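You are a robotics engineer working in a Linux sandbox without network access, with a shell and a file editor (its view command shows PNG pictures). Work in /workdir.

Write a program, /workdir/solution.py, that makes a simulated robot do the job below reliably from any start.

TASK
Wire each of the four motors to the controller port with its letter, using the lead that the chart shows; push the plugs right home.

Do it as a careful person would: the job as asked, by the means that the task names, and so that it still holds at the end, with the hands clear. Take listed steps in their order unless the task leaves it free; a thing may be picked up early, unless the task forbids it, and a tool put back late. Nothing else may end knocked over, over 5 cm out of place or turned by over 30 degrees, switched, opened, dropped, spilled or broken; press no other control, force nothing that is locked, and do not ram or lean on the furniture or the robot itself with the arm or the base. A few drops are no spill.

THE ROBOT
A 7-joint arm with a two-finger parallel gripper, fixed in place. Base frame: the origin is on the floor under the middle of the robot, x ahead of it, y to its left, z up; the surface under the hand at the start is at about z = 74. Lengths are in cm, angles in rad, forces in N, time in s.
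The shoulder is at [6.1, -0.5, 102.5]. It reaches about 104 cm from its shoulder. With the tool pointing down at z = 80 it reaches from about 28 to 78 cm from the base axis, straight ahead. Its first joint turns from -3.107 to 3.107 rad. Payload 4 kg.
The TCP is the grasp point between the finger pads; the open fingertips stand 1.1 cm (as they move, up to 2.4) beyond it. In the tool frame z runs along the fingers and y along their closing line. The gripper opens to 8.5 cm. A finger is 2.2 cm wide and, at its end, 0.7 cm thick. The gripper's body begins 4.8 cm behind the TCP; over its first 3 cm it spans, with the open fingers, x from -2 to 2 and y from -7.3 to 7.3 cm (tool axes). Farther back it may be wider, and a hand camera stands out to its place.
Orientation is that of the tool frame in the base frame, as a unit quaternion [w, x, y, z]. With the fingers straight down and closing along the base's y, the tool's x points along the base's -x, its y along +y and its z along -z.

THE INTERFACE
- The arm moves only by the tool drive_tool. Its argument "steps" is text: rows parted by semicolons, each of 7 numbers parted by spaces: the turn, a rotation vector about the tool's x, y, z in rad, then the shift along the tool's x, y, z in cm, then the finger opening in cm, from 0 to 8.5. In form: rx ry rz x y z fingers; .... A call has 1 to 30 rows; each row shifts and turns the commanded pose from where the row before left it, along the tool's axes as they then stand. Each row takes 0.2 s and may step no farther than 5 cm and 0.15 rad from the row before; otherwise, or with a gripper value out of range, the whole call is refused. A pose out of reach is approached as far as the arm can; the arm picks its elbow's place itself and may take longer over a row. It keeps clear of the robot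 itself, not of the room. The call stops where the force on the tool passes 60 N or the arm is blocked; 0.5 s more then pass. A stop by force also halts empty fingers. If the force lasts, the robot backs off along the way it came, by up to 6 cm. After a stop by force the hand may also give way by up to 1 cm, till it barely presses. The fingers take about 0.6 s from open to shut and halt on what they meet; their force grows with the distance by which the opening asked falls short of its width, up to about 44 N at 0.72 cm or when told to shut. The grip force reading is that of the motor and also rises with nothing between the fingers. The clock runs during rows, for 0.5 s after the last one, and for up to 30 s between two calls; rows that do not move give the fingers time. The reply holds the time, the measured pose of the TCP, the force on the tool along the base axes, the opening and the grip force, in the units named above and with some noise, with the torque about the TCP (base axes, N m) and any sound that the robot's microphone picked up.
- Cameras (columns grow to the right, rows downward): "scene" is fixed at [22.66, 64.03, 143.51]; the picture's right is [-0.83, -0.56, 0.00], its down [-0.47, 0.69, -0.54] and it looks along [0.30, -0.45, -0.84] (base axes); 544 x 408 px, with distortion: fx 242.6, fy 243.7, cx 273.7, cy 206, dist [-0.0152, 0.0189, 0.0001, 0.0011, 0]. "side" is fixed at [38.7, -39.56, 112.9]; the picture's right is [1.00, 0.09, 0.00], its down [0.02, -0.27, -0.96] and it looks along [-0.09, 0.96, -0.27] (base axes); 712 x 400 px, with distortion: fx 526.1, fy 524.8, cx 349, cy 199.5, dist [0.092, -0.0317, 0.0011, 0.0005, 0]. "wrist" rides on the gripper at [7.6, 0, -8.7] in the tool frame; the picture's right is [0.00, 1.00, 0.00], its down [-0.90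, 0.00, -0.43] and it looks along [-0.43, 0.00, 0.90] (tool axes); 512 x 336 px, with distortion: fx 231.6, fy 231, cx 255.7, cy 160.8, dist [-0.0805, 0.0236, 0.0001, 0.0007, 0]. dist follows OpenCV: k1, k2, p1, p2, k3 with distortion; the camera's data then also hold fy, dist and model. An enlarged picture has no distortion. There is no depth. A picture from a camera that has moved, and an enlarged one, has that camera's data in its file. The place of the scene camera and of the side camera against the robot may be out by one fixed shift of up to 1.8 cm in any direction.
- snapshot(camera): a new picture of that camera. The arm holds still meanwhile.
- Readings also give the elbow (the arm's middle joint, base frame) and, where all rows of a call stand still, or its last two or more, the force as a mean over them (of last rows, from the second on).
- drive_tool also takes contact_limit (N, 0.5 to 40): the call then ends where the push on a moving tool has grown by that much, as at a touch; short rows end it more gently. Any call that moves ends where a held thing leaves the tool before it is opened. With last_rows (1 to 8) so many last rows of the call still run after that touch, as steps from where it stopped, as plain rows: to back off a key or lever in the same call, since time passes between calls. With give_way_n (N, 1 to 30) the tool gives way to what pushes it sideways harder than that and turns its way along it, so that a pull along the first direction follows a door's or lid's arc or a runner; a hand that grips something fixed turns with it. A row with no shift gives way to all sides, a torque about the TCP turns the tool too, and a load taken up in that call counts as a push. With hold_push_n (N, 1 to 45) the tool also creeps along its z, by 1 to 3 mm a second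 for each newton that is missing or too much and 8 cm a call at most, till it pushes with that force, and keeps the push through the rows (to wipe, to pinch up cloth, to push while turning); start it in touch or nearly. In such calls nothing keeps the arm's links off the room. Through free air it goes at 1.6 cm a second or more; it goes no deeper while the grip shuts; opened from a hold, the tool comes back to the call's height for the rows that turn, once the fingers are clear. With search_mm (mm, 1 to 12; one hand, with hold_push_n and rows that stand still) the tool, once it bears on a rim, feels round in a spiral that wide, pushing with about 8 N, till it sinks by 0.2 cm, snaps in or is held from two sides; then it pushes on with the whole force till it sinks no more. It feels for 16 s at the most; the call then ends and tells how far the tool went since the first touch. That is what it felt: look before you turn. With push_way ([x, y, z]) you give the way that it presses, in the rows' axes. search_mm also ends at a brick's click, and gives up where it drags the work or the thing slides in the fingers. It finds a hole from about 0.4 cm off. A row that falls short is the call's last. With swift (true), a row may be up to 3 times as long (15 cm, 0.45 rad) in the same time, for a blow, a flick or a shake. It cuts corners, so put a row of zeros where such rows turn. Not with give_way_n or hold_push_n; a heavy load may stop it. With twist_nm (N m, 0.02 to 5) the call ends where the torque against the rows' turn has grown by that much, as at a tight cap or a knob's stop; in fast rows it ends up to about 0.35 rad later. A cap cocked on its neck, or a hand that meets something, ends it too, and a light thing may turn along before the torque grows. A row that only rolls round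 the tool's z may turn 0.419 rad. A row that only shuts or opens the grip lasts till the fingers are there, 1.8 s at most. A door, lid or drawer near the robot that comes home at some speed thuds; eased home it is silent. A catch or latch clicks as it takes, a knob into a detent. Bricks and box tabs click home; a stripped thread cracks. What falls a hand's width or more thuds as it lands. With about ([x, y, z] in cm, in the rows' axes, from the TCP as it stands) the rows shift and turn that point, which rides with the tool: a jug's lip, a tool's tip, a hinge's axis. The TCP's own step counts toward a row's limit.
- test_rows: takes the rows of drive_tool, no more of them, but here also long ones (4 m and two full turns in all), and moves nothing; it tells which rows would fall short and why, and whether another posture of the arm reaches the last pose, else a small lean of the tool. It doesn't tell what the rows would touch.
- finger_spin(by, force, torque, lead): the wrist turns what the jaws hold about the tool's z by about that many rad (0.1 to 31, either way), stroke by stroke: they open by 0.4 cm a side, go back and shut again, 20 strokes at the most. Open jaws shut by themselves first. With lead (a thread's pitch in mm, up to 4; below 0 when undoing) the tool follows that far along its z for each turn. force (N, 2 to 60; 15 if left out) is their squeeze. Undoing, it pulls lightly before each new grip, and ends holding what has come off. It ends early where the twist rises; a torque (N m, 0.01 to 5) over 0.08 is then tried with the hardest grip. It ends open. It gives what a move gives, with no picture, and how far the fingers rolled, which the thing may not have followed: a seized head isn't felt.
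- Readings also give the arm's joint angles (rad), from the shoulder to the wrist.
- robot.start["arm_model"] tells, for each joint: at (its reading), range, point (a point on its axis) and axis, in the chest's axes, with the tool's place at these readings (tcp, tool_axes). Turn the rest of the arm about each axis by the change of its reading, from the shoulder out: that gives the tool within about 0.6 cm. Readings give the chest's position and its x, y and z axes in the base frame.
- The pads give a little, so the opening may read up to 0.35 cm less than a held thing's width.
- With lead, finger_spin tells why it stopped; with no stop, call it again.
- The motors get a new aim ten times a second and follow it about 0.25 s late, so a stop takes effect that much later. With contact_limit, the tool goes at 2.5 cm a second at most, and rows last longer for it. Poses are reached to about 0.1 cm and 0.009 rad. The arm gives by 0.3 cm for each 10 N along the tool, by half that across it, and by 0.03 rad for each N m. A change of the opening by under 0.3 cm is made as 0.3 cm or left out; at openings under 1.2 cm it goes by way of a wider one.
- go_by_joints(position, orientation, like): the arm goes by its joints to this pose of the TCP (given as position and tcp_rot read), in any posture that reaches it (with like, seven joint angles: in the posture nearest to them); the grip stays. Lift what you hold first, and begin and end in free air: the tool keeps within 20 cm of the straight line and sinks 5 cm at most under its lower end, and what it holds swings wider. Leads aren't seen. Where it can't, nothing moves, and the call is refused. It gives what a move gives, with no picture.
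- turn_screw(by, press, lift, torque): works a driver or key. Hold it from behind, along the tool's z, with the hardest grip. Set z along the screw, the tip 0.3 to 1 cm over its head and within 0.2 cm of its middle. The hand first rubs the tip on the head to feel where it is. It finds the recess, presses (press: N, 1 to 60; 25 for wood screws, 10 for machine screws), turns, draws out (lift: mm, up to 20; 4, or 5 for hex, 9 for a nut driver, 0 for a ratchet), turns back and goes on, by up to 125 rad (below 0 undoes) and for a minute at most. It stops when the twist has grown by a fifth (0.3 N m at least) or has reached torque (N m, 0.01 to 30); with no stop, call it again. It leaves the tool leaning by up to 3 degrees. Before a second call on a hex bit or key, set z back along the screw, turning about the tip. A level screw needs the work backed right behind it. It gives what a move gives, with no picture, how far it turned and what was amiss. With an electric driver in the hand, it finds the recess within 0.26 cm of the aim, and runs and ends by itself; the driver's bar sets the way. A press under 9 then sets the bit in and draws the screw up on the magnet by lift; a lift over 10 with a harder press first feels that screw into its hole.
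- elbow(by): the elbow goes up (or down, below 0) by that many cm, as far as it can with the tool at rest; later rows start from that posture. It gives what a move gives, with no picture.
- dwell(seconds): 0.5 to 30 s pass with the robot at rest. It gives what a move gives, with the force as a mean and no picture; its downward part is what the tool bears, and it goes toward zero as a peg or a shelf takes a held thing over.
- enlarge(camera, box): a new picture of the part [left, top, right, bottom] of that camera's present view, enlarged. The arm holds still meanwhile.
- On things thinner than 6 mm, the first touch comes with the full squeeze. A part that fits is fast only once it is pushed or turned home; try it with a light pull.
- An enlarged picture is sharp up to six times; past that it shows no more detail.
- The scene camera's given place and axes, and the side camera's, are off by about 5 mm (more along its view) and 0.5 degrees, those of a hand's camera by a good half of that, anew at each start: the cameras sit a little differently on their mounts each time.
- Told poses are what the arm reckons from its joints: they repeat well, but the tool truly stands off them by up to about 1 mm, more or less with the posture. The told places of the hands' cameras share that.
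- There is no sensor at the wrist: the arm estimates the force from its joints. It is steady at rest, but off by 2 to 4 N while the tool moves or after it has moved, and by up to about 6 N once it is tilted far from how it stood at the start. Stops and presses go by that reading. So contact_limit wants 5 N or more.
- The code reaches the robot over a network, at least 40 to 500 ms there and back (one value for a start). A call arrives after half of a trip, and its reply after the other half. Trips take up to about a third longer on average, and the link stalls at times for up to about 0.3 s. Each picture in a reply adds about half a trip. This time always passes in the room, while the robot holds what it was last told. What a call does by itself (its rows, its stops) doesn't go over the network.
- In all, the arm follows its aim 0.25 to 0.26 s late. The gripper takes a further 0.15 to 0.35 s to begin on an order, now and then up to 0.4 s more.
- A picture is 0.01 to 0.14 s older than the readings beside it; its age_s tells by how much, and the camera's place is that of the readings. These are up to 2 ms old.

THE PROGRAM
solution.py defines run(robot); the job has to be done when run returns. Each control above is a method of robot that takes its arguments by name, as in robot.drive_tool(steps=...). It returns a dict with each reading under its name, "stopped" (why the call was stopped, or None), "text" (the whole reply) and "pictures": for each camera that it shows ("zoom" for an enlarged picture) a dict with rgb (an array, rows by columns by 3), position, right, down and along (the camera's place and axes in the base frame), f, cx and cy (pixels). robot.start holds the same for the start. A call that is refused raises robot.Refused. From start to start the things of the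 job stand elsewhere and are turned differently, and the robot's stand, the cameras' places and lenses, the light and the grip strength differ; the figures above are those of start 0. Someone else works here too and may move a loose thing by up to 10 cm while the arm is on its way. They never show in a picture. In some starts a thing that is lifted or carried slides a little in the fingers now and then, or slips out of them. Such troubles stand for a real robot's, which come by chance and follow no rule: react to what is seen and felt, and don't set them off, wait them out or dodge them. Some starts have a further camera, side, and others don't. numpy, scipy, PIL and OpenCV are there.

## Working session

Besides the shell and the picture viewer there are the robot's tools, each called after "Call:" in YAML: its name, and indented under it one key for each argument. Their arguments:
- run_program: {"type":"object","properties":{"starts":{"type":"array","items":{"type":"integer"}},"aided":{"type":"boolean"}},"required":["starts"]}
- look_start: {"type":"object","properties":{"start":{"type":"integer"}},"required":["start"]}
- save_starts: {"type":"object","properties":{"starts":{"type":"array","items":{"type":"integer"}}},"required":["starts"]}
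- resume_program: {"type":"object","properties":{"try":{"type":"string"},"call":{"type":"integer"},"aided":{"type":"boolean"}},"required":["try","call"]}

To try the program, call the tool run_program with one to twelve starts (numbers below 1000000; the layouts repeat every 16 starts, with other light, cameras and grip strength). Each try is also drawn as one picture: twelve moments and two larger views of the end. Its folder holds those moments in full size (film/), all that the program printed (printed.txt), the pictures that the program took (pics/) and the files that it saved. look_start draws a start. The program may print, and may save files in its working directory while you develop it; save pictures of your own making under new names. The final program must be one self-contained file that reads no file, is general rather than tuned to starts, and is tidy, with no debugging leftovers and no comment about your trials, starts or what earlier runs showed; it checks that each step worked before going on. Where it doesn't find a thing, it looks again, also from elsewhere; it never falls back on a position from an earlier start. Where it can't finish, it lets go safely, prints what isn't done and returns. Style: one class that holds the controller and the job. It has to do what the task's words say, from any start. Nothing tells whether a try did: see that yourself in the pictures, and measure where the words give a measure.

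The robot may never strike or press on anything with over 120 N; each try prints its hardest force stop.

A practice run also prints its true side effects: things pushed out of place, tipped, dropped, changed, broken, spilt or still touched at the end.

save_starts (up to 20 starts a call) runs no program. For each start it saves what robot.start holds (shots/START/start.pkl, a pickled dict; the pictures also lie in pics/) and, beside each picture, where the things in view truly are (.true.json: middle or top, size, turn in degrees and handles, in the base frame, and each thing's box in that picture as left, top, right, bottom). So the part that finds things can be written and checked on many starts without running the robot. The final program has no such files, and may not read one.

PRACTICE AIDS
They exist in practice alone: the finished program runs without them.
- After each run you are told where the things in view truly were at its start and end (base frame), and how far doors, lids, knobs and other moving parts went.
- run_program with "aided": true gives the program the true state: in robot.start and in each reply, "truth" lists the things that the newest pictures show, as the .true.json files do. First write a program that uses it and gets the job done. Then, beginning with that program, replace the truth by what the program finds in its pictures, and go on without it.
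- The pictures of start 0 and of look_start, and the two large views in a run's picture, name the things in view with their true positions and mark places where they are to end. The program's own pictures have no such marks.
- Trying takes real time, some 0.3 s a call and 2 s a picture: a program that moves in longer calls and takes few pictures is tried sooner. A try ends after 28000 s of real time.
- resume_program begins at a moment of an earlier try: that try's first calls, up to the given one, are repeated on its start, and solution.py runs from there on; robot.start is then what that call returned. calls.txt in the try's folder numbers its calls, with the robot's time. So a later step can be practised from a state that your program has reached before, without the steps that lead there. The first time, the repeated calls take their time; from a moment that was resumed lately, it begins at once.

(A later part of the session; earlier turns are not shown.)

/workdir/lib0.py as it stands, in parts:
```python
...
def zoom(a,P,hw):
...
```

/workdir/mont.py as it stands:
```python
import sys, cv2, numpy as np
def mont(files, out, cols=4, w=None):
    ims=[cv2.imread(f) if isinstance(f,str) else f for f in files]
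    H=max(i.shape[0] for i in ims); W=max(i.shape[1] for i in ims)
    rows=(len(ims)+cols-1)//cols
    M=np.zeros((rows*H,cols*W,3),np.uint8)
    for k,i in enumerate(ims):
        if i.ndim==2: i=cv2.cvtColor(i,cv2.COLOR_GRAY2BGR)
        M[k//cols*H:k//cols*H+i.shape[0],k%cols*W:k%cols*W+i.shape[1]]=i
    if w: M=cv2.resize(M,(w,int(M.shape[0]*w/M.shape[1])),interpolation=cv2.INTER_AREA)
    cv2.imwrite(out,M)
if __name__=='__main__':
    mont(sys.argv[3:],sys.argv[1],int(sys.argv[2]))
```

View /workdir/v/a.png

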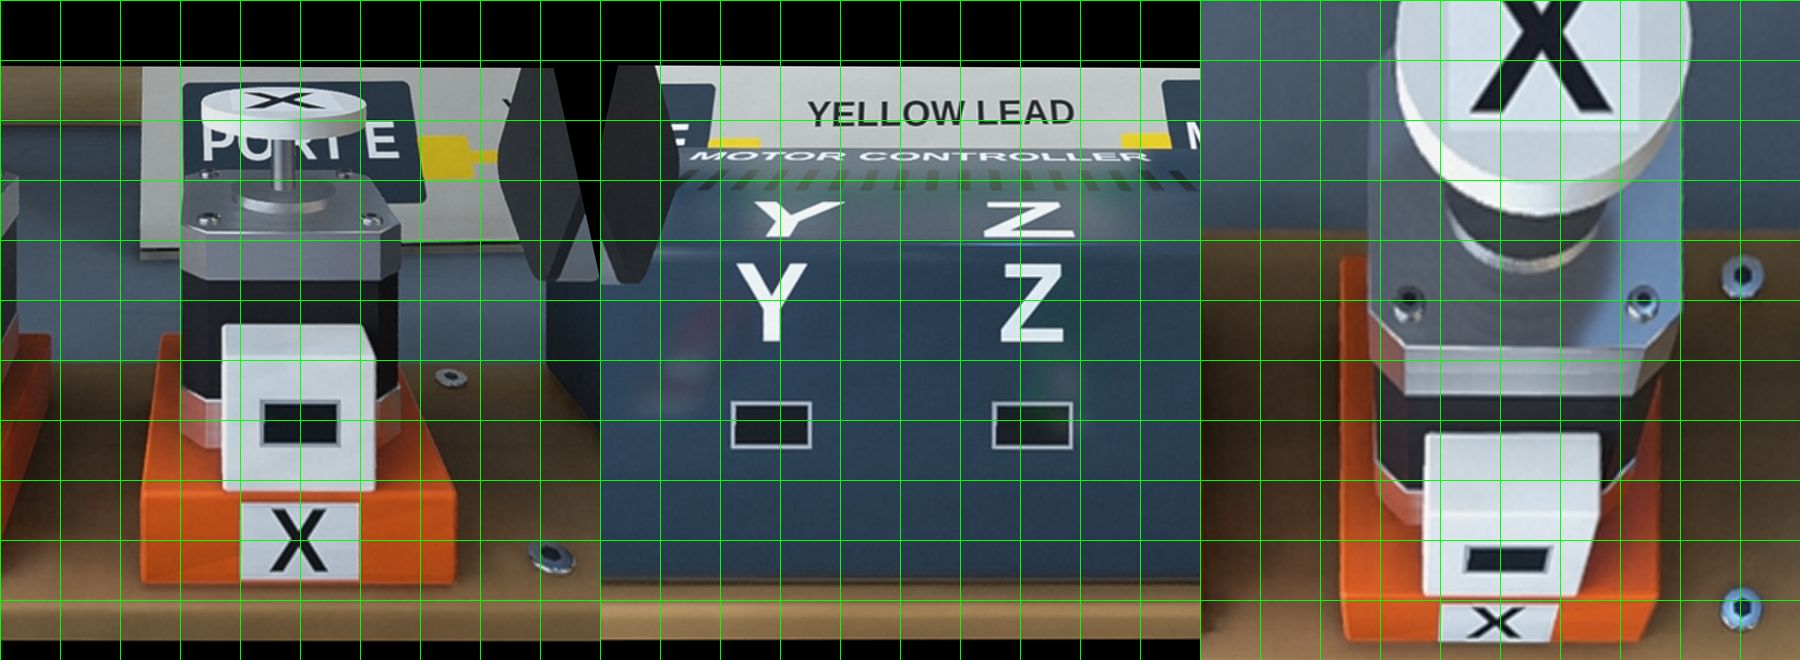

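```bash
cd /workdir; mkdir -p src; cat > src/a_head.py <<'E'
"""Wires four motors to their controller ports with the leads that the chart shows.

Lengths are in cm, angles in rad, forces in N.  A pose is a pair (position, rotation matrix).
The rail's frame has its origin on the bench below the middle of the row of sockets, x into
the sockets, y to the left and z up.  A plug's frame has its origin in the middle of the face
that the white tip stands on, x along the tip and y across its wide side.
"""
import itertools

import cv2
import numpy as np
from scipy.ndimage import map_coordinates
from scipy.optimize import least_squares, linear_sum_assignment
from scipy.spatial.transform import Rotation

EX, EY, EZ = np.eye(3)

# The rail.
BENCH_Z = 74.0
SOCKETS = np.array([[0.0, y, 3.93] for y in (24.45, 16.5, 6.55, 2.18, -2.18, -6.55, -16.5, -24.45)])
MOTORS, PORTS = (0, 1, 6, 7), (2, 3, 4, 5)
HOLE = np.array([1.2, 0.65])
RIM = 0.07
MOTOR_LETTER_Z, PORT_LETTER_Z = 1.98, 5.96

# Strokes of the letters in a unit square, y downward.
LETTERS = {
    "X": [(0.1, 0, 0.9, 1), (0.9, 0, 0.1, 1)],
    "Y": [(0.1, 0, 0.5, 0.55), (0.9, 0, 0.5, 0.55), (0.5, 0.55, 0.5, 1)],
    "Z": [(0.05, 0.08, 0.95, 0.08), (0.88, 0.14, 0.12, 0.86), (0.05, 0.92, 0.95, 0.92)],
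    "E": [(0.12, 0, 0.12, 1), (0.1, 0.08, 0.95, 0.08), (0.1, 0.5, 0.9, 0.5), (0.1, 0.92, 1, 0.92)],
}

# Lowest hue, highest hue (degrees) and least saturation.
PAINTS = {
    "red": (-22, 8, 0.45),
    "green": (115, 172, 0.4),
    "blue": (213, 240, 0.56),
    "yellow": (42, 75, 0.42),
    "orange": (9, 25, 0.68),
}
COLOURS = ("red", "green", "blue", "yellow")


# ---------------------------------------------------------------------------- geometry

def turn(vector):
    return Rotation.from_rotvec(vector).as_matrix()


def turn_between(a, b):
    """The rotation vector that takes a to b, in a's own axes."""
    return Rotation.from_matrix(a.T @ b).as_rotvec()


def unit(v):
    return v / np.linalg.norm(v)


def wrap(angle, low=-np.pi):
    return (angle - low) % (2 * np.pi) + low


def heading(v):
    return np.arctan2(v[1], v[0])


def place(pose, points):
    """Points of a pose's own frame, in the frame that the pose is given in."""
    return pose[0] + np.asarray(points, float) @ pose[1].T


def local(pose, points):
    return (np.asarray(points, float) - pose[0]) @ pose[1]


def chain(a, b):
    return place(a, b[0]), a[1] @ b[1]


def inverse(pose):
    return -pose[0] @ pose[1], pose[1].T


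def nudged(pose, change):
    """The pose shifted by change[:3] and turned by change[3:6], in its own axes."""
    return chain(pose, (change[:3], turn(change[3:6])))


def hand_down(yaw, lean=0.0):
    """The hand pointing down, its camera behind it, the fingers leaning toward yaw."""
    return turn(yaw * EZ) @ turn(-lean * EY) @ np.diag([-1.0, 1.0, -1.0])


def lattice(*axes):
    return np.stack(np.meshgrid(*axes, indexing="ij"), axis=-1)


# ---------------------------------------------------------------------------- pictures

def project(view, points):
    p = local(view["pose"], points)
    return view["centre"] + view["f"] * p[..., :2] / np.maximum(p[..., 2:], 1e-3)


def rays(view, pixels):
    xy = (np.asarray(pixels, float) - view["centre"]) / view["f"]
    return np.concatenate([xy, np.ones_like(xy[..., :1])], axis=-1) @ view["pose"][1].T


def on_plane(view, pixels, point, normal):
    """Where the pixels' rays meet a plane."""
    eye, way = view["pose"][0], rays(view, pixels)
    return eye + way * (((point - eye) @ normal) / (way @ normal))[..., None]


def in_view(view, points, margin=0):
    uv = project(view, points)
    size = np.array(view["rgb"].shape[1::-1])
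    return np.all((uv >= margin) & (uv <= size - 1 - margin), axis=-1)


def sample(view, image, points, outside=0.0):
    """The image's values where the points appear in it."""
    uv = project(view, points)
    return map_coordinates(image, [uv[..., 1], uv[..., 0]], order=1, cval=outside, output=np.float32)


def hsv_of(view):
    if "hsv" not in view:
        smooth = cv2.GaussianBlur(view["rgb"].astype(np.float32) / 255, (0, 0), 0.8)
        hue, saturation, value = cv2.split(cv2.cvtColor(smooth, cv2.COLOR_RGB2HSV))
        view["hsv"] = (hue + 40) % 360 - 40, saturation, value
    return view["hsv"]


def grey_of(view):
    if "grey" not in view:
        view["grey"] = cv2.GaussianBlur(view["rgb"].astype(np.float32).mean(axis=2), (0, 0), 0.6)
    return view["grey"]


def mask_of(view, paint):
    if paint not in view:
        hue, saturation, value = hsv_of(view)
        low, high, least = PAINTS[paint]
        view[paint] = ((hue > low) & (hue < high) & (saturation > least) & (value > 0.12)).astype(np.uint8)
    return view[paint]


def blobs(mask, least):
    """Column and row of the pixels of each connected patch with at least so many."""
    count, labels, stats, _ = cv2.connectedComponentsWithStats(mask.astype(np.uint8))
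    return [np.argwhere(labels == i)[:, ::-1] for i in range(1, count) if stats[i, cv2.CC_STAT_AREA] >= least]


def long_axis(points):
    return np.linalg.eigh(np.cov(points.T))[1][:, -1]


def disc(diameter):
    size = int(diameter) // 2 * 2 + 1
    return cv2.getStructuringElement(cv2.MORPH_ELLIPSE, (size, size))


# ---------------------------------------------------------------------------- the rail

def rail_from_brackets(view):
    """The rail's rough pose from its four orange motor brackets, or None."""
    corner = np.array([-60.0, -100.0])
    cells = lattice(np.arange(0, 180, 0.5), np.arange(0, 220, 0.5), [BENCH_Z + 2.2])[:, :, 0] + [*corner, 0]
    orange = sample(view, mask_of(view, "orange"), cells)
    area = cv2.GaussianBlur(orange, (0, 0), 4.0)[::2, ::2]
    best = (0.03, None, None)
    for yaw in np.radians(np.arange(0, 180, 1.5)):
        side = np.array([-np.sin(yaw), np.cos(yaw)])
        score = 1.0
        for y in SOCKETS[list(MOTORS), 1]:
            shift = np.float32([[1, 0, -y * side[1]], [0, 1, -y * side[0]]])
            score = score * cv2.warpAffine(area, shift, area.shape[::-1]) ** 0.25
        if score.max() > best[0]:
            best = (score.max(), yaw, corner + np.unravel_index(score.argmax(), score.shape))
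    _, yaw, middle = best
    if middle is None:
        return None
    if np.cos(yaw - heading(middle)) < 0:
        yaw = wrap(yaw + np.pi)
    rotation = turn(yaw * EZ)
    return np.array([*middle, BENCH_Z]) - 1.8 * rotation[:, 0], rotation


def face_points(middle, rotation, right, down):
    """A grid on an upright face, laid out as one sees it from in front."""
    d, r = np.meshgrid(down, right, indexing="ij")
    return middle - r[..., None] * rotation[:, 1] - d[..., None] * rotation[:, 2]


def find_socket(view, middle, rotation, is_motor, reach):
    """The pixel of a socket's middle and its width on the expected face, or None."""
    step = 0.025
    half = HOLE / 2 + 0.22
    right, down = np.arange(-half[0], half[0], step) + step / 2, np.arange(-half[1], half[1], step) + step / 2
    beyond = np.maximum(np.abs(right)[None] - HOLE[0] / 2, np.abs(down)[:, None] - HOLE[1] / 2)
    shades = (0.0, 0.55, 1.0) if is_motor else (0.0, 1.0, 0.25)
    template = np.select([beyond < 0, beyond < RIM], shades[:2], shades[2]).astype(np.float32)
    cells = int(reach / step)
    wide = [np.arange(-cells, len(a) + cells) * step + a[0] for a in (right, down)]
    grey = grey_of(view)
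    patch = sample(view, grey, face_points(middle, rotation, *wide))
    match = cv2.matchTemplate(*(cv2.GaussianBlur(i, (0, 0), 1.8) for i in (patch, template)), cv2.TM_CCOEFF_NORMED)
    row, column = np.unravel_index(match.argmax(), match.shape)
    middle = face_points(middle, rotation, [(column - cells) * step], [(row - cells) * step])[0, 0]
    outline = face_points(middle, rotation, right[[0, -1]], down[[0, -1]])
    if match.max() < 0.62 or not in_view(view, outline).all():
        return None
    across = np.arange(-0.14, 0.14, 0.005)
    edges = np.zeros((2, 2))
    for axis, (side, sign) in itertools.product((0, 1), enumerate((-1, 1))):
        spans = [np.linspace(-0.35, 0.35, 25) * HOLE[1 - axis]] * 2
        spans[axis] = sign * (HOLE[axis] / 2 + across)
        profile = sample(view, grey, face_points(middle, rotation, *spans)).mean(axis=axis)
        dark = profile[:12].min()
        level = dark + (0.3 if is_motor else 0.5) * (profile.max() - dark)
        k = max(1, np.argmax(profile > level))
        edges[axis, side] = sign * (HOLE[axis] / 2 + np.interp(level, profile[k - 1:k + 1], across[k - 1:k + 1]))
    size = edges[:, 1] - edges[:, 0]
    if np.any(np.abs(size - HOLE) > 0.2):
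        return None
    middle = face_points(middle, rotation, [edges[0].mean()], [edges[1].mean()])[0, 0]
    return project(view, middle), size[0]


# ---------------------------------------------------------------------------- reading

def letter_scores(ink):
    """How well a tight cut-out of one character fits each of the LETTERS."""
    size = 40
    shape = cv2.GaussianBlur(cv2.resize(ink.astype(np.float32), (size, size)), (0, 0), 2)
    scores = []
    for strokes in LETTERS.values():
        drawn = np.zeros((size, size), np.float32)
        for stroke in np.int32(np.array(strokes) * (size - 1)):
            cv2.line(drawn, stroke[:2], stroke[2:], 1.0, 7)
        scores.append(np.corrcoef(shape.ravel(), cv2.GaussianBlur(drawn, (0, 0), 2).ravel())[0, 1])
    return np.nan_to_num(scores)


def read_last_letter(patch):
    """Letter scores of the last bright character that stands free in an upright patch."""
    dark, bright = np.percentile(patch, (10, 98))
    ink = patch > dark + 0.55 * (bright - dark)
    height, width = ink.shape
    marks = [b for b in blobs(ink, 20) if np.ptp(b[:, 1]) > 0.15 * height
             and b.min() > 0 and b[:, 0].max() < width - 1 and b[:, 1].max() < height - 1]
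    if not marks:
        return np.zeros(len(LETTERS))
    last = max(marks, key=lambda b: b[:, 0].max())
    (left, top), (right, bottom) = last.min(axis=0), last.max(axis=0)
    return letter_scores(ink[top:bottom + 1, left:right + 1])


def assign_letters(scores):
    """A different letter for each row of scores, or None unless the reading is clear."""
    scores = np.array(scores)
    rows, columns = linear_sum_assignment(-scores)
    chosen = scores[rows, columns]
    clear = (chosen > 0.55) & (chosen >= scores.max(axis=1))
    if clear.sum() < len(rows) - 1:
        return None
    return [list(LETTERS)[c] for c in columns]


def chart_bars(view, rail):
    """The two end pixels of each colour's line on the chart, left end first, or None."""
    leftward = unit(np.subtract(*project(view, place(rail, [[20, 5, 10], [20, -5, 10]]))))
    choices = []
    for colour in COLOURS:
        bars = []
        for pixels in blobs(cv2.morphologyEx(mask_of(view, colour), cv2.MORPH_CLOSE, disc(3)), 60):
            middle, axis = pixels.mean(axis=0), long_axis(pixels)
            axis = axis * np.sign(axis @ leftward)
            along, across = (pixels - middle) @ axis, (pixels - middle) @ [-axis[1], axis[0]]
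            ground = local(rail, on_plane(view, middle, rail[0], EZ))
            behind_rail = ground[0] > 8 or rays(view, middle)[2] > 0
            if behind_rail and np.ptp(along) > max(40, 6 * np.ptp(across)):
                bars.append(middle + np.outer([along.max(), along.min()], axis))
        choices.append(bars)

    def disorder(bars):
        ways = np.array([b[0] - b[1] for b in bars])
        offsets = np.array([b.mean(axis=0) for b in bars]) @ unit(ways.mean(axis=0))
        return (np.abs(ways - ways.mean(axis=0)).max() + offsets.std()) / np.linalg.norm(ways.mean(axis=0))

    best = min(itertools.product(*choices), key=disorder, default=None)
    return best if best is not None and disorder(best) < 0.6 else None


def read_chart_row(view, left, right):
    """Mean letter scores of the two name plates at the ends of a line of the chart."""
    length = np.linalg.norm(right - left)
    axis = (right - left) / length
    frame = np.array([axis, [-axis[1], axis[0]]]) * length
    grey = grey_of(view)
    scores = []
    for end, span in ((left, (-0.8, 0.0)), (right, (0.0, 0.9))):
        cells = lattice(np.arange(-0.1, 0.1, 0.003), np.arange(*span, 0.003))[..., ::-1]
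        uv = end + cells @ frame
        patch = map_coordinates(grey, [uv[..., 1], uv[..., 0]], order=3, mode="nearest")
        dark = patch < np.mean(np.percentile(patch, (10, 97)))
        plate = max(blobs(dark, 1), key=len, default=np.zeros((1, 2), int))
        inside = np.zeros(patch.shape, np.uint8)
        cv2.fillConvexPoly(inside, cv2.convexHull(np.int32(plate)), 1)
        inside = cv2.erode(inside, disc(5)) > 0
        scores.append(read_last_letter(np.where(inside, patch, np.percentile(patch, 10))))
    return np.max(scores, axis=0)

E
cat > t_rail.py <<'E'
import pickle,time
exec(open('src/a_head.py').read())
def mk(p):
    K=np.array([[p['f'],0,p['cx']],[0,p['fy'],p['cy']],[0,0,1]]); K2=K.copy(); K2[1,1]=p['f']
    rgb=cv2.undistort(p['rgb'],K,p['dist'],None,K2)
    return dict(rgb=rgb,pose=(p['position'],np.array([p['right'],p['down'],p['along']]).T),f=p['f'],centre=np.array([p['cx'],p['cy']]))
import json,glob
for s in range(16):
    d=pickle.load(open(f'shots/{s}/start.pkl','rb')); o=[];rs=[]
    for c,p in d['pictures'].items():
        t=time.time(); r=rail_from_brackets(mk(p)); o.append((c,None if r is None else (r[0][:2].round(1).tolist(),round(float(np.degrees(heading(r[1][:,0]))))))); rs.append(r)
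    print(s,o,round(time.time()-t,2))
    r=rs[2] or rs[0]; seen={}
    for f in glob.glob(f'shots/{s}/pics/*.true.json'):
        for t in json.load(open(f))['things']:
            if 'plug' in t['name']: seen[(t['name'][0],tuple(t['centre']))]=t
    print('     ',' '.join('%s(%.0f,%.0f,%.0f)'%(k[0],*local(r,k[1])[:2],t['yaw']+90-np.degrees(heading(r[1][:,0]))) for k,t in sorted(seen.items())), ' reach',np.linalg.norm(place(r,SOCKETS[[0,7]])[:,:2]-[6.1,-.5],axis=1).round(0))
E
python3 t_rail.py
```

```text
0 [('scene', ([45.7, 56.7], 45)), ('wrist', None), ('side', ([47.7, 52.7], 45))] 0.2
      b(-11,23,23) b(-6,13,22) g(-14,-0,10) g(-13,-11,10) r(-14,17,17) r(-12,8,21) y(-3,-17,-31) y(-9,-27,-31)  reach [75. 69.]
1 [('scene', ([55.8, 47.7], 46)), ('wrist', ([48.7, 49.7], 45)), ('side', ([55.8, 43.7], 46))] 0.2
      b(-1,41,-38) b(-8,32,-38) g(-13,1,-4) g(-13,-10,-4) r(-10,20,30) r(-4,10,30) y(-17,-19,33) y(-11,-29,33)  reach [69. 73.]
2 [('scene', ([54.7, 42.7], 45)), ('wrist', ([55.7, 36.8], 42)), ('side', ([51.7, 41.8], 44))] 0.2
      b(-6,18,-10) b(-9,6,-16) g(-10,-7,8) g(-8,-18,8) r(-8,12,26) r(-4,2,24) y(-4,-12,2) y(-4,-23,2)  reach [67. 67.]
3 [('scene', ([49.8, 43.7], 48)), ('wrist', ([47.8, 44.7], 46)), ('side', ([51.8, 41.7], 46))] 0.2
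      b(-14,23,11) b(-12,12,11) g(-4,-1,-4) g(-5,-12,-4) r(-4,24,9) r(-2,13,9) y(-11,-15,3) y(-11,-26,3)  reach [65. 68.]
4 [('scene', ([51.8, 47.7], 46)), ('wrist', ([48.7, 50.7], 45)), ('side', ([50.7, 48.7], 45))] 0.2
      b(-7,36,19) b(-4,25,19) g(-15,3,3) g(-14,-8,4) r(-5,5,3) r(-5,-6,3) y(-2,-24,-31) y(-8,-33,-31)  reach [72. 70.]
5 [('scene', ([44.8, 47.7], 46)), ('wrist', ([40.8, 50.7], 46)), ('side', ([43.8, 47.7], 46))] 0.2
      b(-8,35,10) b(-6,24,10) g(-12,0,16) g(-9,-11,17) r(-5,14,24) r(-1,4,24) y(-6,-6,23) y(-2,-16,24)  reach [68. 64.]
6 [('scene', None), ('wrist', ([55.2, -1.0], 0)), ('side', ([54.2, -1.0], 0))] 0.2
      b(-3,34,5) b(-2,23,5) g(-8,-2,7) g(-6,-13,7) r(-10,19,7) r(-9,8,7) y(-15,-15,0) y(-14,-26,0)  reach [54. 54.]
7 [('scene', ([56.7, 46.8], 44)), ('wrist', ([50.7, 48.7], 45)), ('side', ([54.7, 45.8], 44))] 0.21
      b(-10,37,12) b(-7,26,12) g(-15,12,18) g(-12,2,18) r(-6,16,6) r(-5,5,6) y(-6,-23,-0) y(-6,-34,-0)  reach [71. 71.]
8 [('scene', ([47.8, 52.7], 46)), ('wrist', ([43.8, 56.7], 46)), ('side', ([48.7, 52.7], 45))] 0.2
      b(-7,34,-29) b(-12,25,-29) g(-9,2,-6) g(-10,-9,-6) r(-7,17,14) r(-4,7,14) y(-7,-24,-11) y(-9,-34,-11)  reach [75. 70.]
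9 [('scene', ([50.7, 38.7], 45)), ('wrist', ([46.7, 37.8], 44)), ('side', ([51.8, 34.7], 46))] 0.21
      b(-17,32,-3) b(-18,21,-3) g(-5,-1,-22) g(-9,-11,-22) r(-7,21,-5) r(-8,10,-5) y(-20,-7,-16) y(-23,-17,-16)  reach [59. 66.]
10 [('scene', ([58.7, 41.7], 45)), ('wrist', ([54.8, 44.7], 46)), ('side', ([58.8, 40.7], 46))] 0.2
      b(-5,41,6) b(-4,30,6) g(-9,10,-27) g(-14,0,-21) r(-7,17,13) r(-4,6,18) y(-4,-25,17) y(-0,-36,17)  reach [68. 74.]
11 [('scene', ([41.7, 53.8], 44)), ('wrist', None), ('side', ([44.8, 49.7], 46))] 0.21
      b(-4,36,-35) b(-10,27,-35) g(-10,-2,32) g(-4,-11,32) r(-8,15,5) r(-7,4,5) y(-20,-16,1) y(-20,-27,1)  reach [70. 66.]
12 [('scene', ([42.8, 56.7], 46)), ('wrist', ([42.7, 55.7], 45)), ('side', ([45.8, 52.7], 46))] 0.2
      b(-9,20,37) b(-2,11,37) g(-11,-2,-3) g(-11,-13,-3) r(-10,3,-38) r(-17,-6,-39) y(-7,-19,29) y(-2,-29,29)  reach [73. 68.]
13 [('scene', ([44.7, 43.7], 45)), ('wrist', ([40.8, 44.7], 46)), ('side', ([44.7, 42.7], 45))] 0.21
      b(-13,33,30) b(-9,23,28) g(-6,3,9) g(-4,-8,9) r(-9,15,-25) r(-12,4,-25) y(-9,-20,24) y(-5,-30,24)  reach [64. 62.]
14 [('scene', ([39.8, 51.7], 46)), ('wrist', ([35.8, 55.7], 46)), ('side', ([35.7, 56.7], 45))] 0.21
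      b(-5,24,-31) b(-11,15,-31) g(-7,-7,12) g(-4,-18,12) r(-15,-1,21) r(-11,-12,20) y(-16,-27,16) y(-12,-37,16)  reach [76. 62.]
15 [('scene', ([43.7, 47.8], 44)), ('wrist', ([46.7, 45.8], 44)), ('side', ([45.8, 44.7], 46))] 0.21
      b(-8,23,10) b(-6,12,10) g(-5,-0,19) g(-2,-11,19) r(-8,17,23) r(-4,7,23) y(-4,-25,-10) y(-6,-36,-10)  reach [66. 64.]
```

```bash
cd /workdir; ls . src runs; wc -l src/*
```

```text
.:
camfix6.pkl
cstat.py
geo.py
geo2.py
lib0.py
mont.py
pics
runs
shots
solution.py
src
start0
t_rail.py
v

runs:
002_start6
003_start6
004_start6
005_start6
006_start6
007_start6
008_start6

src:
a_head.py
316 src/a_head.py
```

```bash
cd /workdir; cat > src/b_plug.py <<'E'

# ---------------------------------------------------------------------------- plugs

BODY = np.array([2.6, 1.6, 1.2])
BEVEL = 0.12
TIP = np.array([0.9, 1.1, 0.55])
BODY_MIDDLE = np.array([-BODY[0] / 2, 0.0, 0.0])
SLEEVE = 0.7


def box_points(low, high, step):
    return lattice(*(np.linspace(a, b, int(np.ceil((b - a) / step)) + 1) for a, b in zip(low, high))).reshape(-1, 3)


def edge_distance(view, colour):
    """Each pixel's distance from the edge of what has that colour, below zero inside."""
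    key = colour, "distance"
    if key not in view:
        mask = cv2.morphologyEx(mask_of(view, colour), cv2.MORPH_CLOSE, disc(3))
        outside, inside = (cv2.distanceTransform(m, cv2.DIST_L2, cv2.DIST_MASK_PRECISE) for m in (1 - mask, mask))
        view[key] = cv2.GaussianBlur(np.clip(np.where(mask, 0.5 - inside, outside - 0.5), -200, 200), (0, 0), 0.8)
    return view[key]


def plug_outline(view, plug):
    """Points of the plug's own frame on the outline of its body, where the view can show it."""
    eye = local(plug, view["pose"][0])
    core = BODY / 2 - BEVEL
    points = []
    for axis, signs in itertools.product(range(3), itertools.product((-1, 1), repeat=2)):
        others = [(axis + 1) % 3, (axis + 2) % 3]
        facing = np.array(signs) * (eye - BODY_MIDDLE)[others] > core[others]
        if facing[0] != facing[1]:
            edge = np.zeros((int(core[axis] * 12), 3))
            edge[:, others] = np.array(signs) * core[others]
            edge[:, axis] = np.linspace(-0.95, 0.95, len(edge)) * core[axis]
            normal = unit(np.cross(np.eye(3)[axis], edge[0] + BODY_MIDDLE - eye))
            points.append(edge + BODY_MIDDLE + BEVEL * normal * np.sign(normal @ edge[0]))
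    points = np.concatenate(points)
    sight = (points - eye) / np.linalg.norm(points - eye, axis=1, keepdims=True)

    def miss(spots):
        return np.linalg.norm(np.cross(spots[None] - eye, sight[:, None]), axis=2).min(axis=1)

    free = miss(np.outer(np.linspace(0, -2.5, 14) - BODY[0], EX)) > 0.42
    if eye[0] > 0:
        free &= miss(box_points([0, -TIP[1] / 2, -TIP[2] / 2], [TIP[0], TIP[1] / 2, TIP[2] / 2], 0.15)) > 0.14
    return points[free & in_view(view, place(plug, points), 2)]


def fit_plug(views, colour, guess, spread, scales=(0.3, 0.1, 0.03)):
    """The plug's pose that best fits the views, and the share of its outline that they bear out.

    spread is how far the guess may be out: shifts and turns of the body's middle, in its own axes.
    """
    spread = np.array(spread)
    middle = chain(guess, (BODY_MIDDLE, np.eye(3)))

    def pose_at(change):
        return chain(nudged(middle, change), (-BODY_MIDDLE, np.eye(3)))

    def gaps(change, outlines):
        plug = pose_at(change)
        return np.concatenate([
            sample(view, edge_distance(view, colour), place(plug, outline), 50.0).astype(float)
            * local(view["pose"], middle[0])[2] / view["f"] for view, outline in zip(views, outlines)])

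    def residuals(change, outlines, scale):
        gap = gaps(change, outlines) / scale
        return np.concatenate([gap / np.sqrt(1 + 0.5 * gap ** 2), change / spread])

    change = np.zeros(6)
    for scale in scales:
        outlines = [plug_outline(view, pose_at(change)) for view in views]
        if sum(map(len, outlines)) < 12:
            return guess, 0.0
        change = least_squares(residuals, change, args=(outlines, scale), max_nfev=15, x_scale=spread,
                               jac=lambda x, *rest: slopes(residuals, x, rest)).x
    return pose_at(change), float(np.mean(np.exp(-(gaps(change, outlines) / 0.06) ** 2)))


def slopes(function, x, rest, step=2e-3):
    here = function(x, *rest)
    return np.stack([(function(x + step * e, *rest) - here) / step for e in np.eye(len(x))], axis=1)

E
cat > t_dims.py <<'E'
import pickle,json,glob
exec(open('src/a_head.py').read()); exec(open('src/b_plug.py').read())
from mont import mont
M=np.array([.054,.203,.214,-.0008,.0081,.0031])
def load(f,m=M):
    p=json.load(open(f.replace('.png','.json')))
    return dict(rgb=cv2.imread(f)[...,::-1].copy(),pose=nudged((np.array(p['position']),np.array([p['right'],p['down'],p['along']]).T),m),f=p['f'],centre=np.array([p['cx'],p['cy']]))
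def draw(v,pl,col):
    im=v['rgb'][...,::-1].copy()
    cs,_=cv2.findContours(mask_of(v,col),cv2.RETR_LIST,cv2.CHAIN_APPROX_NONE); cv2.drawContours(im,cs,-1,(0,0,0),1)
    for u in project(v,place(pl,plug_outline(v,pl))): cv2.circle(im,np.int32(u.round()),1,(255,0,255),-1)
    for u in project(v,place(pl,box_points([0,-TIP[1]/2,-TIP[2]/2],[TIP[0],TIP[1]/2,TIP[2]/2],5))): cv2.circle(im,np.int32(u.round()),2,(0,0,255),-1)
    for u in project(v,place(pl,[[-BODY[0]-SLEEVE,.33,0],[-BODY[0]-SLEEVE,-.33,0]])): cv2.circle(im,np.int32(u.round()),2,(0,255,255),-1)
    return im
if __name__=='__main__':
    fs=sorted(glob.glob('runs/004_start6/pics/*zoom.png'))[-2:]; vs=[load(f) for f in fs]
    R=turn(np.radians(7)*EZ); g=(np.array([46.4,-3,74.6])+1.2*R[:,0],R)
    for L in (2.5,2.6,2.7,2.8):
      for BEVEL in (.08,.12,.16):
        BODY[0]=L; BODY_MIDDLE[0]=-L/2
        pl,q=fit_plug(vs,'green',g,[1,1,.5,.3,.3,.3]); print(L,BEVEL,pl[0].round(2),np.degrees(turn_between(R,pl[1])).round(1),round(q,3))
    BODY[0]=2.6; BODY_MIDDLE[0]=-1.3; BEVEL=.12
    pl,q=fit_plug(vs,'green',g,[1,1,.5,.3,.3,.3]); ims=[draw(v,pl,'green') for v in vs]
    for f in sorted(glob.glob('runs/005_start6/pics/*zoom.png'))[:3]+sorted(glob.glob('runs/006_start6/pics/*zoom.png'))[2:3]:
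        v=load(f); v0=load(f,np.zeros(6)); cam=(np.array([7.6,0,-8.7]),np.array([[0,1,0],[-.9031,0,-.4293],[-.4293,0,.9031]]).T)
        hand=chain(v0['pose'],inverse(cam)); Rr=turn(-.25*EY)@np.diag([-1.,1,-1]); g=chain(hand,(np.array([0,0,2.15])+1.55*Rr.T[:,0],Rr.T))
        pl,q=fit_plug([v],'red',g,[.5,.3,.4,.01,.1,.01]); print(f,local(hand,pl[0]).round(2),pl[0].round(2),np.degrees(turn_between(g[1],pl[1])).round(1),round(q,2)); ims.append(draw(v,pl,'red'))
    mont(ims,'v/a.png',3)
E
python3 t_dims.py
```

```text
2.5 0.08 [47.38 -2.77 74.63] [-11.   -0.3  -0.3] 0.852
2.5 0.12 [47.41 -2.69 74.55] [-2.3 -0.8 -0.4] 0.862
2.5 0.16 [47.41 -2.67 74.51] [0.9 0.1 0.1] 0.876
2.6 0.08 [47.45 -2.71 74.56] [-5.7 -0.2  0.1] 0.816
2.6 0.12 [47.45 -2.72 74.57] [-6.3 -0.2 -0.2] 0.853
2.6 0.16 [47.43 -2.67 74.51] [ 1.  -0.2 -0.1] 0.885
2.7 0.08 [47.52 -2.65 74.44] [ 0.8  0.5 -0. ] 0.667
2.7 0.12 [47.48 -2.71 74.57] [-6.5 -0.  -0. ] 0.744
2.7 0.16 [47.53 -2.65 74.5 ] [0.8 0.3 0. ] 0.824
2.8 0.08 [47.4  -2.71 74.57] [-5.4 -0.6  0.1] 0.7
2.8 0.12 [47.46 -2.7  74.56] [-5.2  0.   0.2] 0.73
2.8 0.16 [47.51 -2.65 74.5 ] [0.9 0.4 0.3] 0.73
runs/005_start6/pics/018_zoom.png [-1.83  0.04  3.03] [47.12  7.56 78.15] [ 0.  -2.4 -0. ] 0.99
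runs/005_start6/pics/021_zoom.png [-1.83  0.04  3.03] [53.76  7.88 77.48] [ 0.  -3.3  0. ] 0.98
runs/005_start6/pics/024_zoom.png [-1.77  0.05  2.96] [54.96  7.81 77.58] [ 0.1 -2.1  0. ] 0.97
runs/006_start6/pics/046_zoom.png [-1.95  0.04  3.08] [53.77 17.92 77.53] [ 0.1 -1.9 -0.1] 0.98
```

View /workdir/v/a.png

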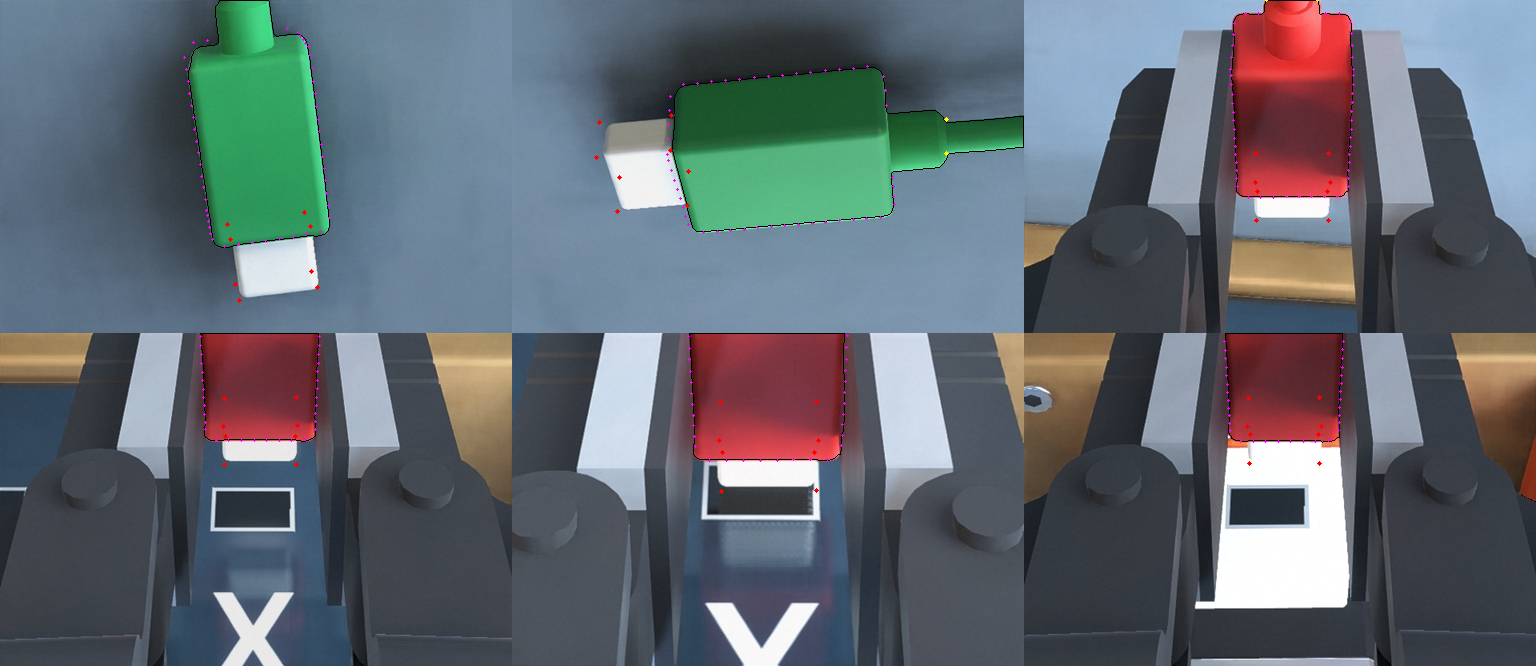

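```bash
cd /workdir; cat > t_dims2.py <<'E'
__name__='x'
exec(open('t_dims.py').read())
fs=sorted(glob.glob('runs/004_start6/pics/*zoom.png'))[-2:]; vs=[load(f) for f in fs]
R=turn(np.radians(7)*EZ); g=(np.array([46.4,-2.8,74.6])+1.1*R[:,0],R)
res=[]
for L,W,H,BEVEL in itertools.product((2.5,2.55,2.6),(1.5,1.55,1.6),(1.1,1.15,1.2),(.12,.16,.2,.25)):
    BODY[:]=L,W,H; BODY_MIDDLE[0]=-L/2
    pl,q=fit_plug(vs,'green',g,[1,1,.5,.02,.02,.3],(.1,.03)); res.append((round(q,3),L,W,H,BEVEL,pl[0].round(2)))
for r in sorted(res,key=lambda r:-r[0])[:10]: print(r)
f=sorted(glob.glob('runs/005_start6/pics/*zoom.png'))
im=cv2.imread(f[0])[0:240,170:370]; im2=cv2.imread(f[4])[0:260,150:350]
mont([cv2.resize(i,None,fx=4,fy=4,interpolation=cv2.INTER_CUBIC) for i in (im,im2)],'v/a.png',2)
E
python3 t_dims2.py
```

```text
(0.901, 2.55, 1.6, 1.2, 0.16, array([47.41, -2.68, 74.52]))
(0.887, 2.55, 1.6, 1.2, 0.2, array([47.42, -2.67, 74.52]))
(0.887, 2.6, 1.6, 1.2, 0.2, array([47.43, -2.67, 74.52]))
(0.886, 2.6, 1.6, 1.2, 0.16, array([47.43, -2.67, 74.51]))
(0.882, 2.55, 1.6, 1.15, 0.16, array([47.42, -2.67, 74.53]))
(0.878, 2.55, 1.6, 1.15, 0.12, array([47.41, -2.68, 74.52]))
(0.877, 2.5, 1.6, 1.2, 0.16, array([47.41, -2.67, 74.52]))
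(0.873, 2.5, 1.6, 1.15, 0.12, array([47.41, -2.68, 74.52]))
(0.872, 2.6, 1.6, 1.15, 0.16, array([47.43, -2.67, 74.52]))
(0.868, 2.55, 1.55, 1.2, 0.12, array([47.41, -2.69, 74.53]))
```

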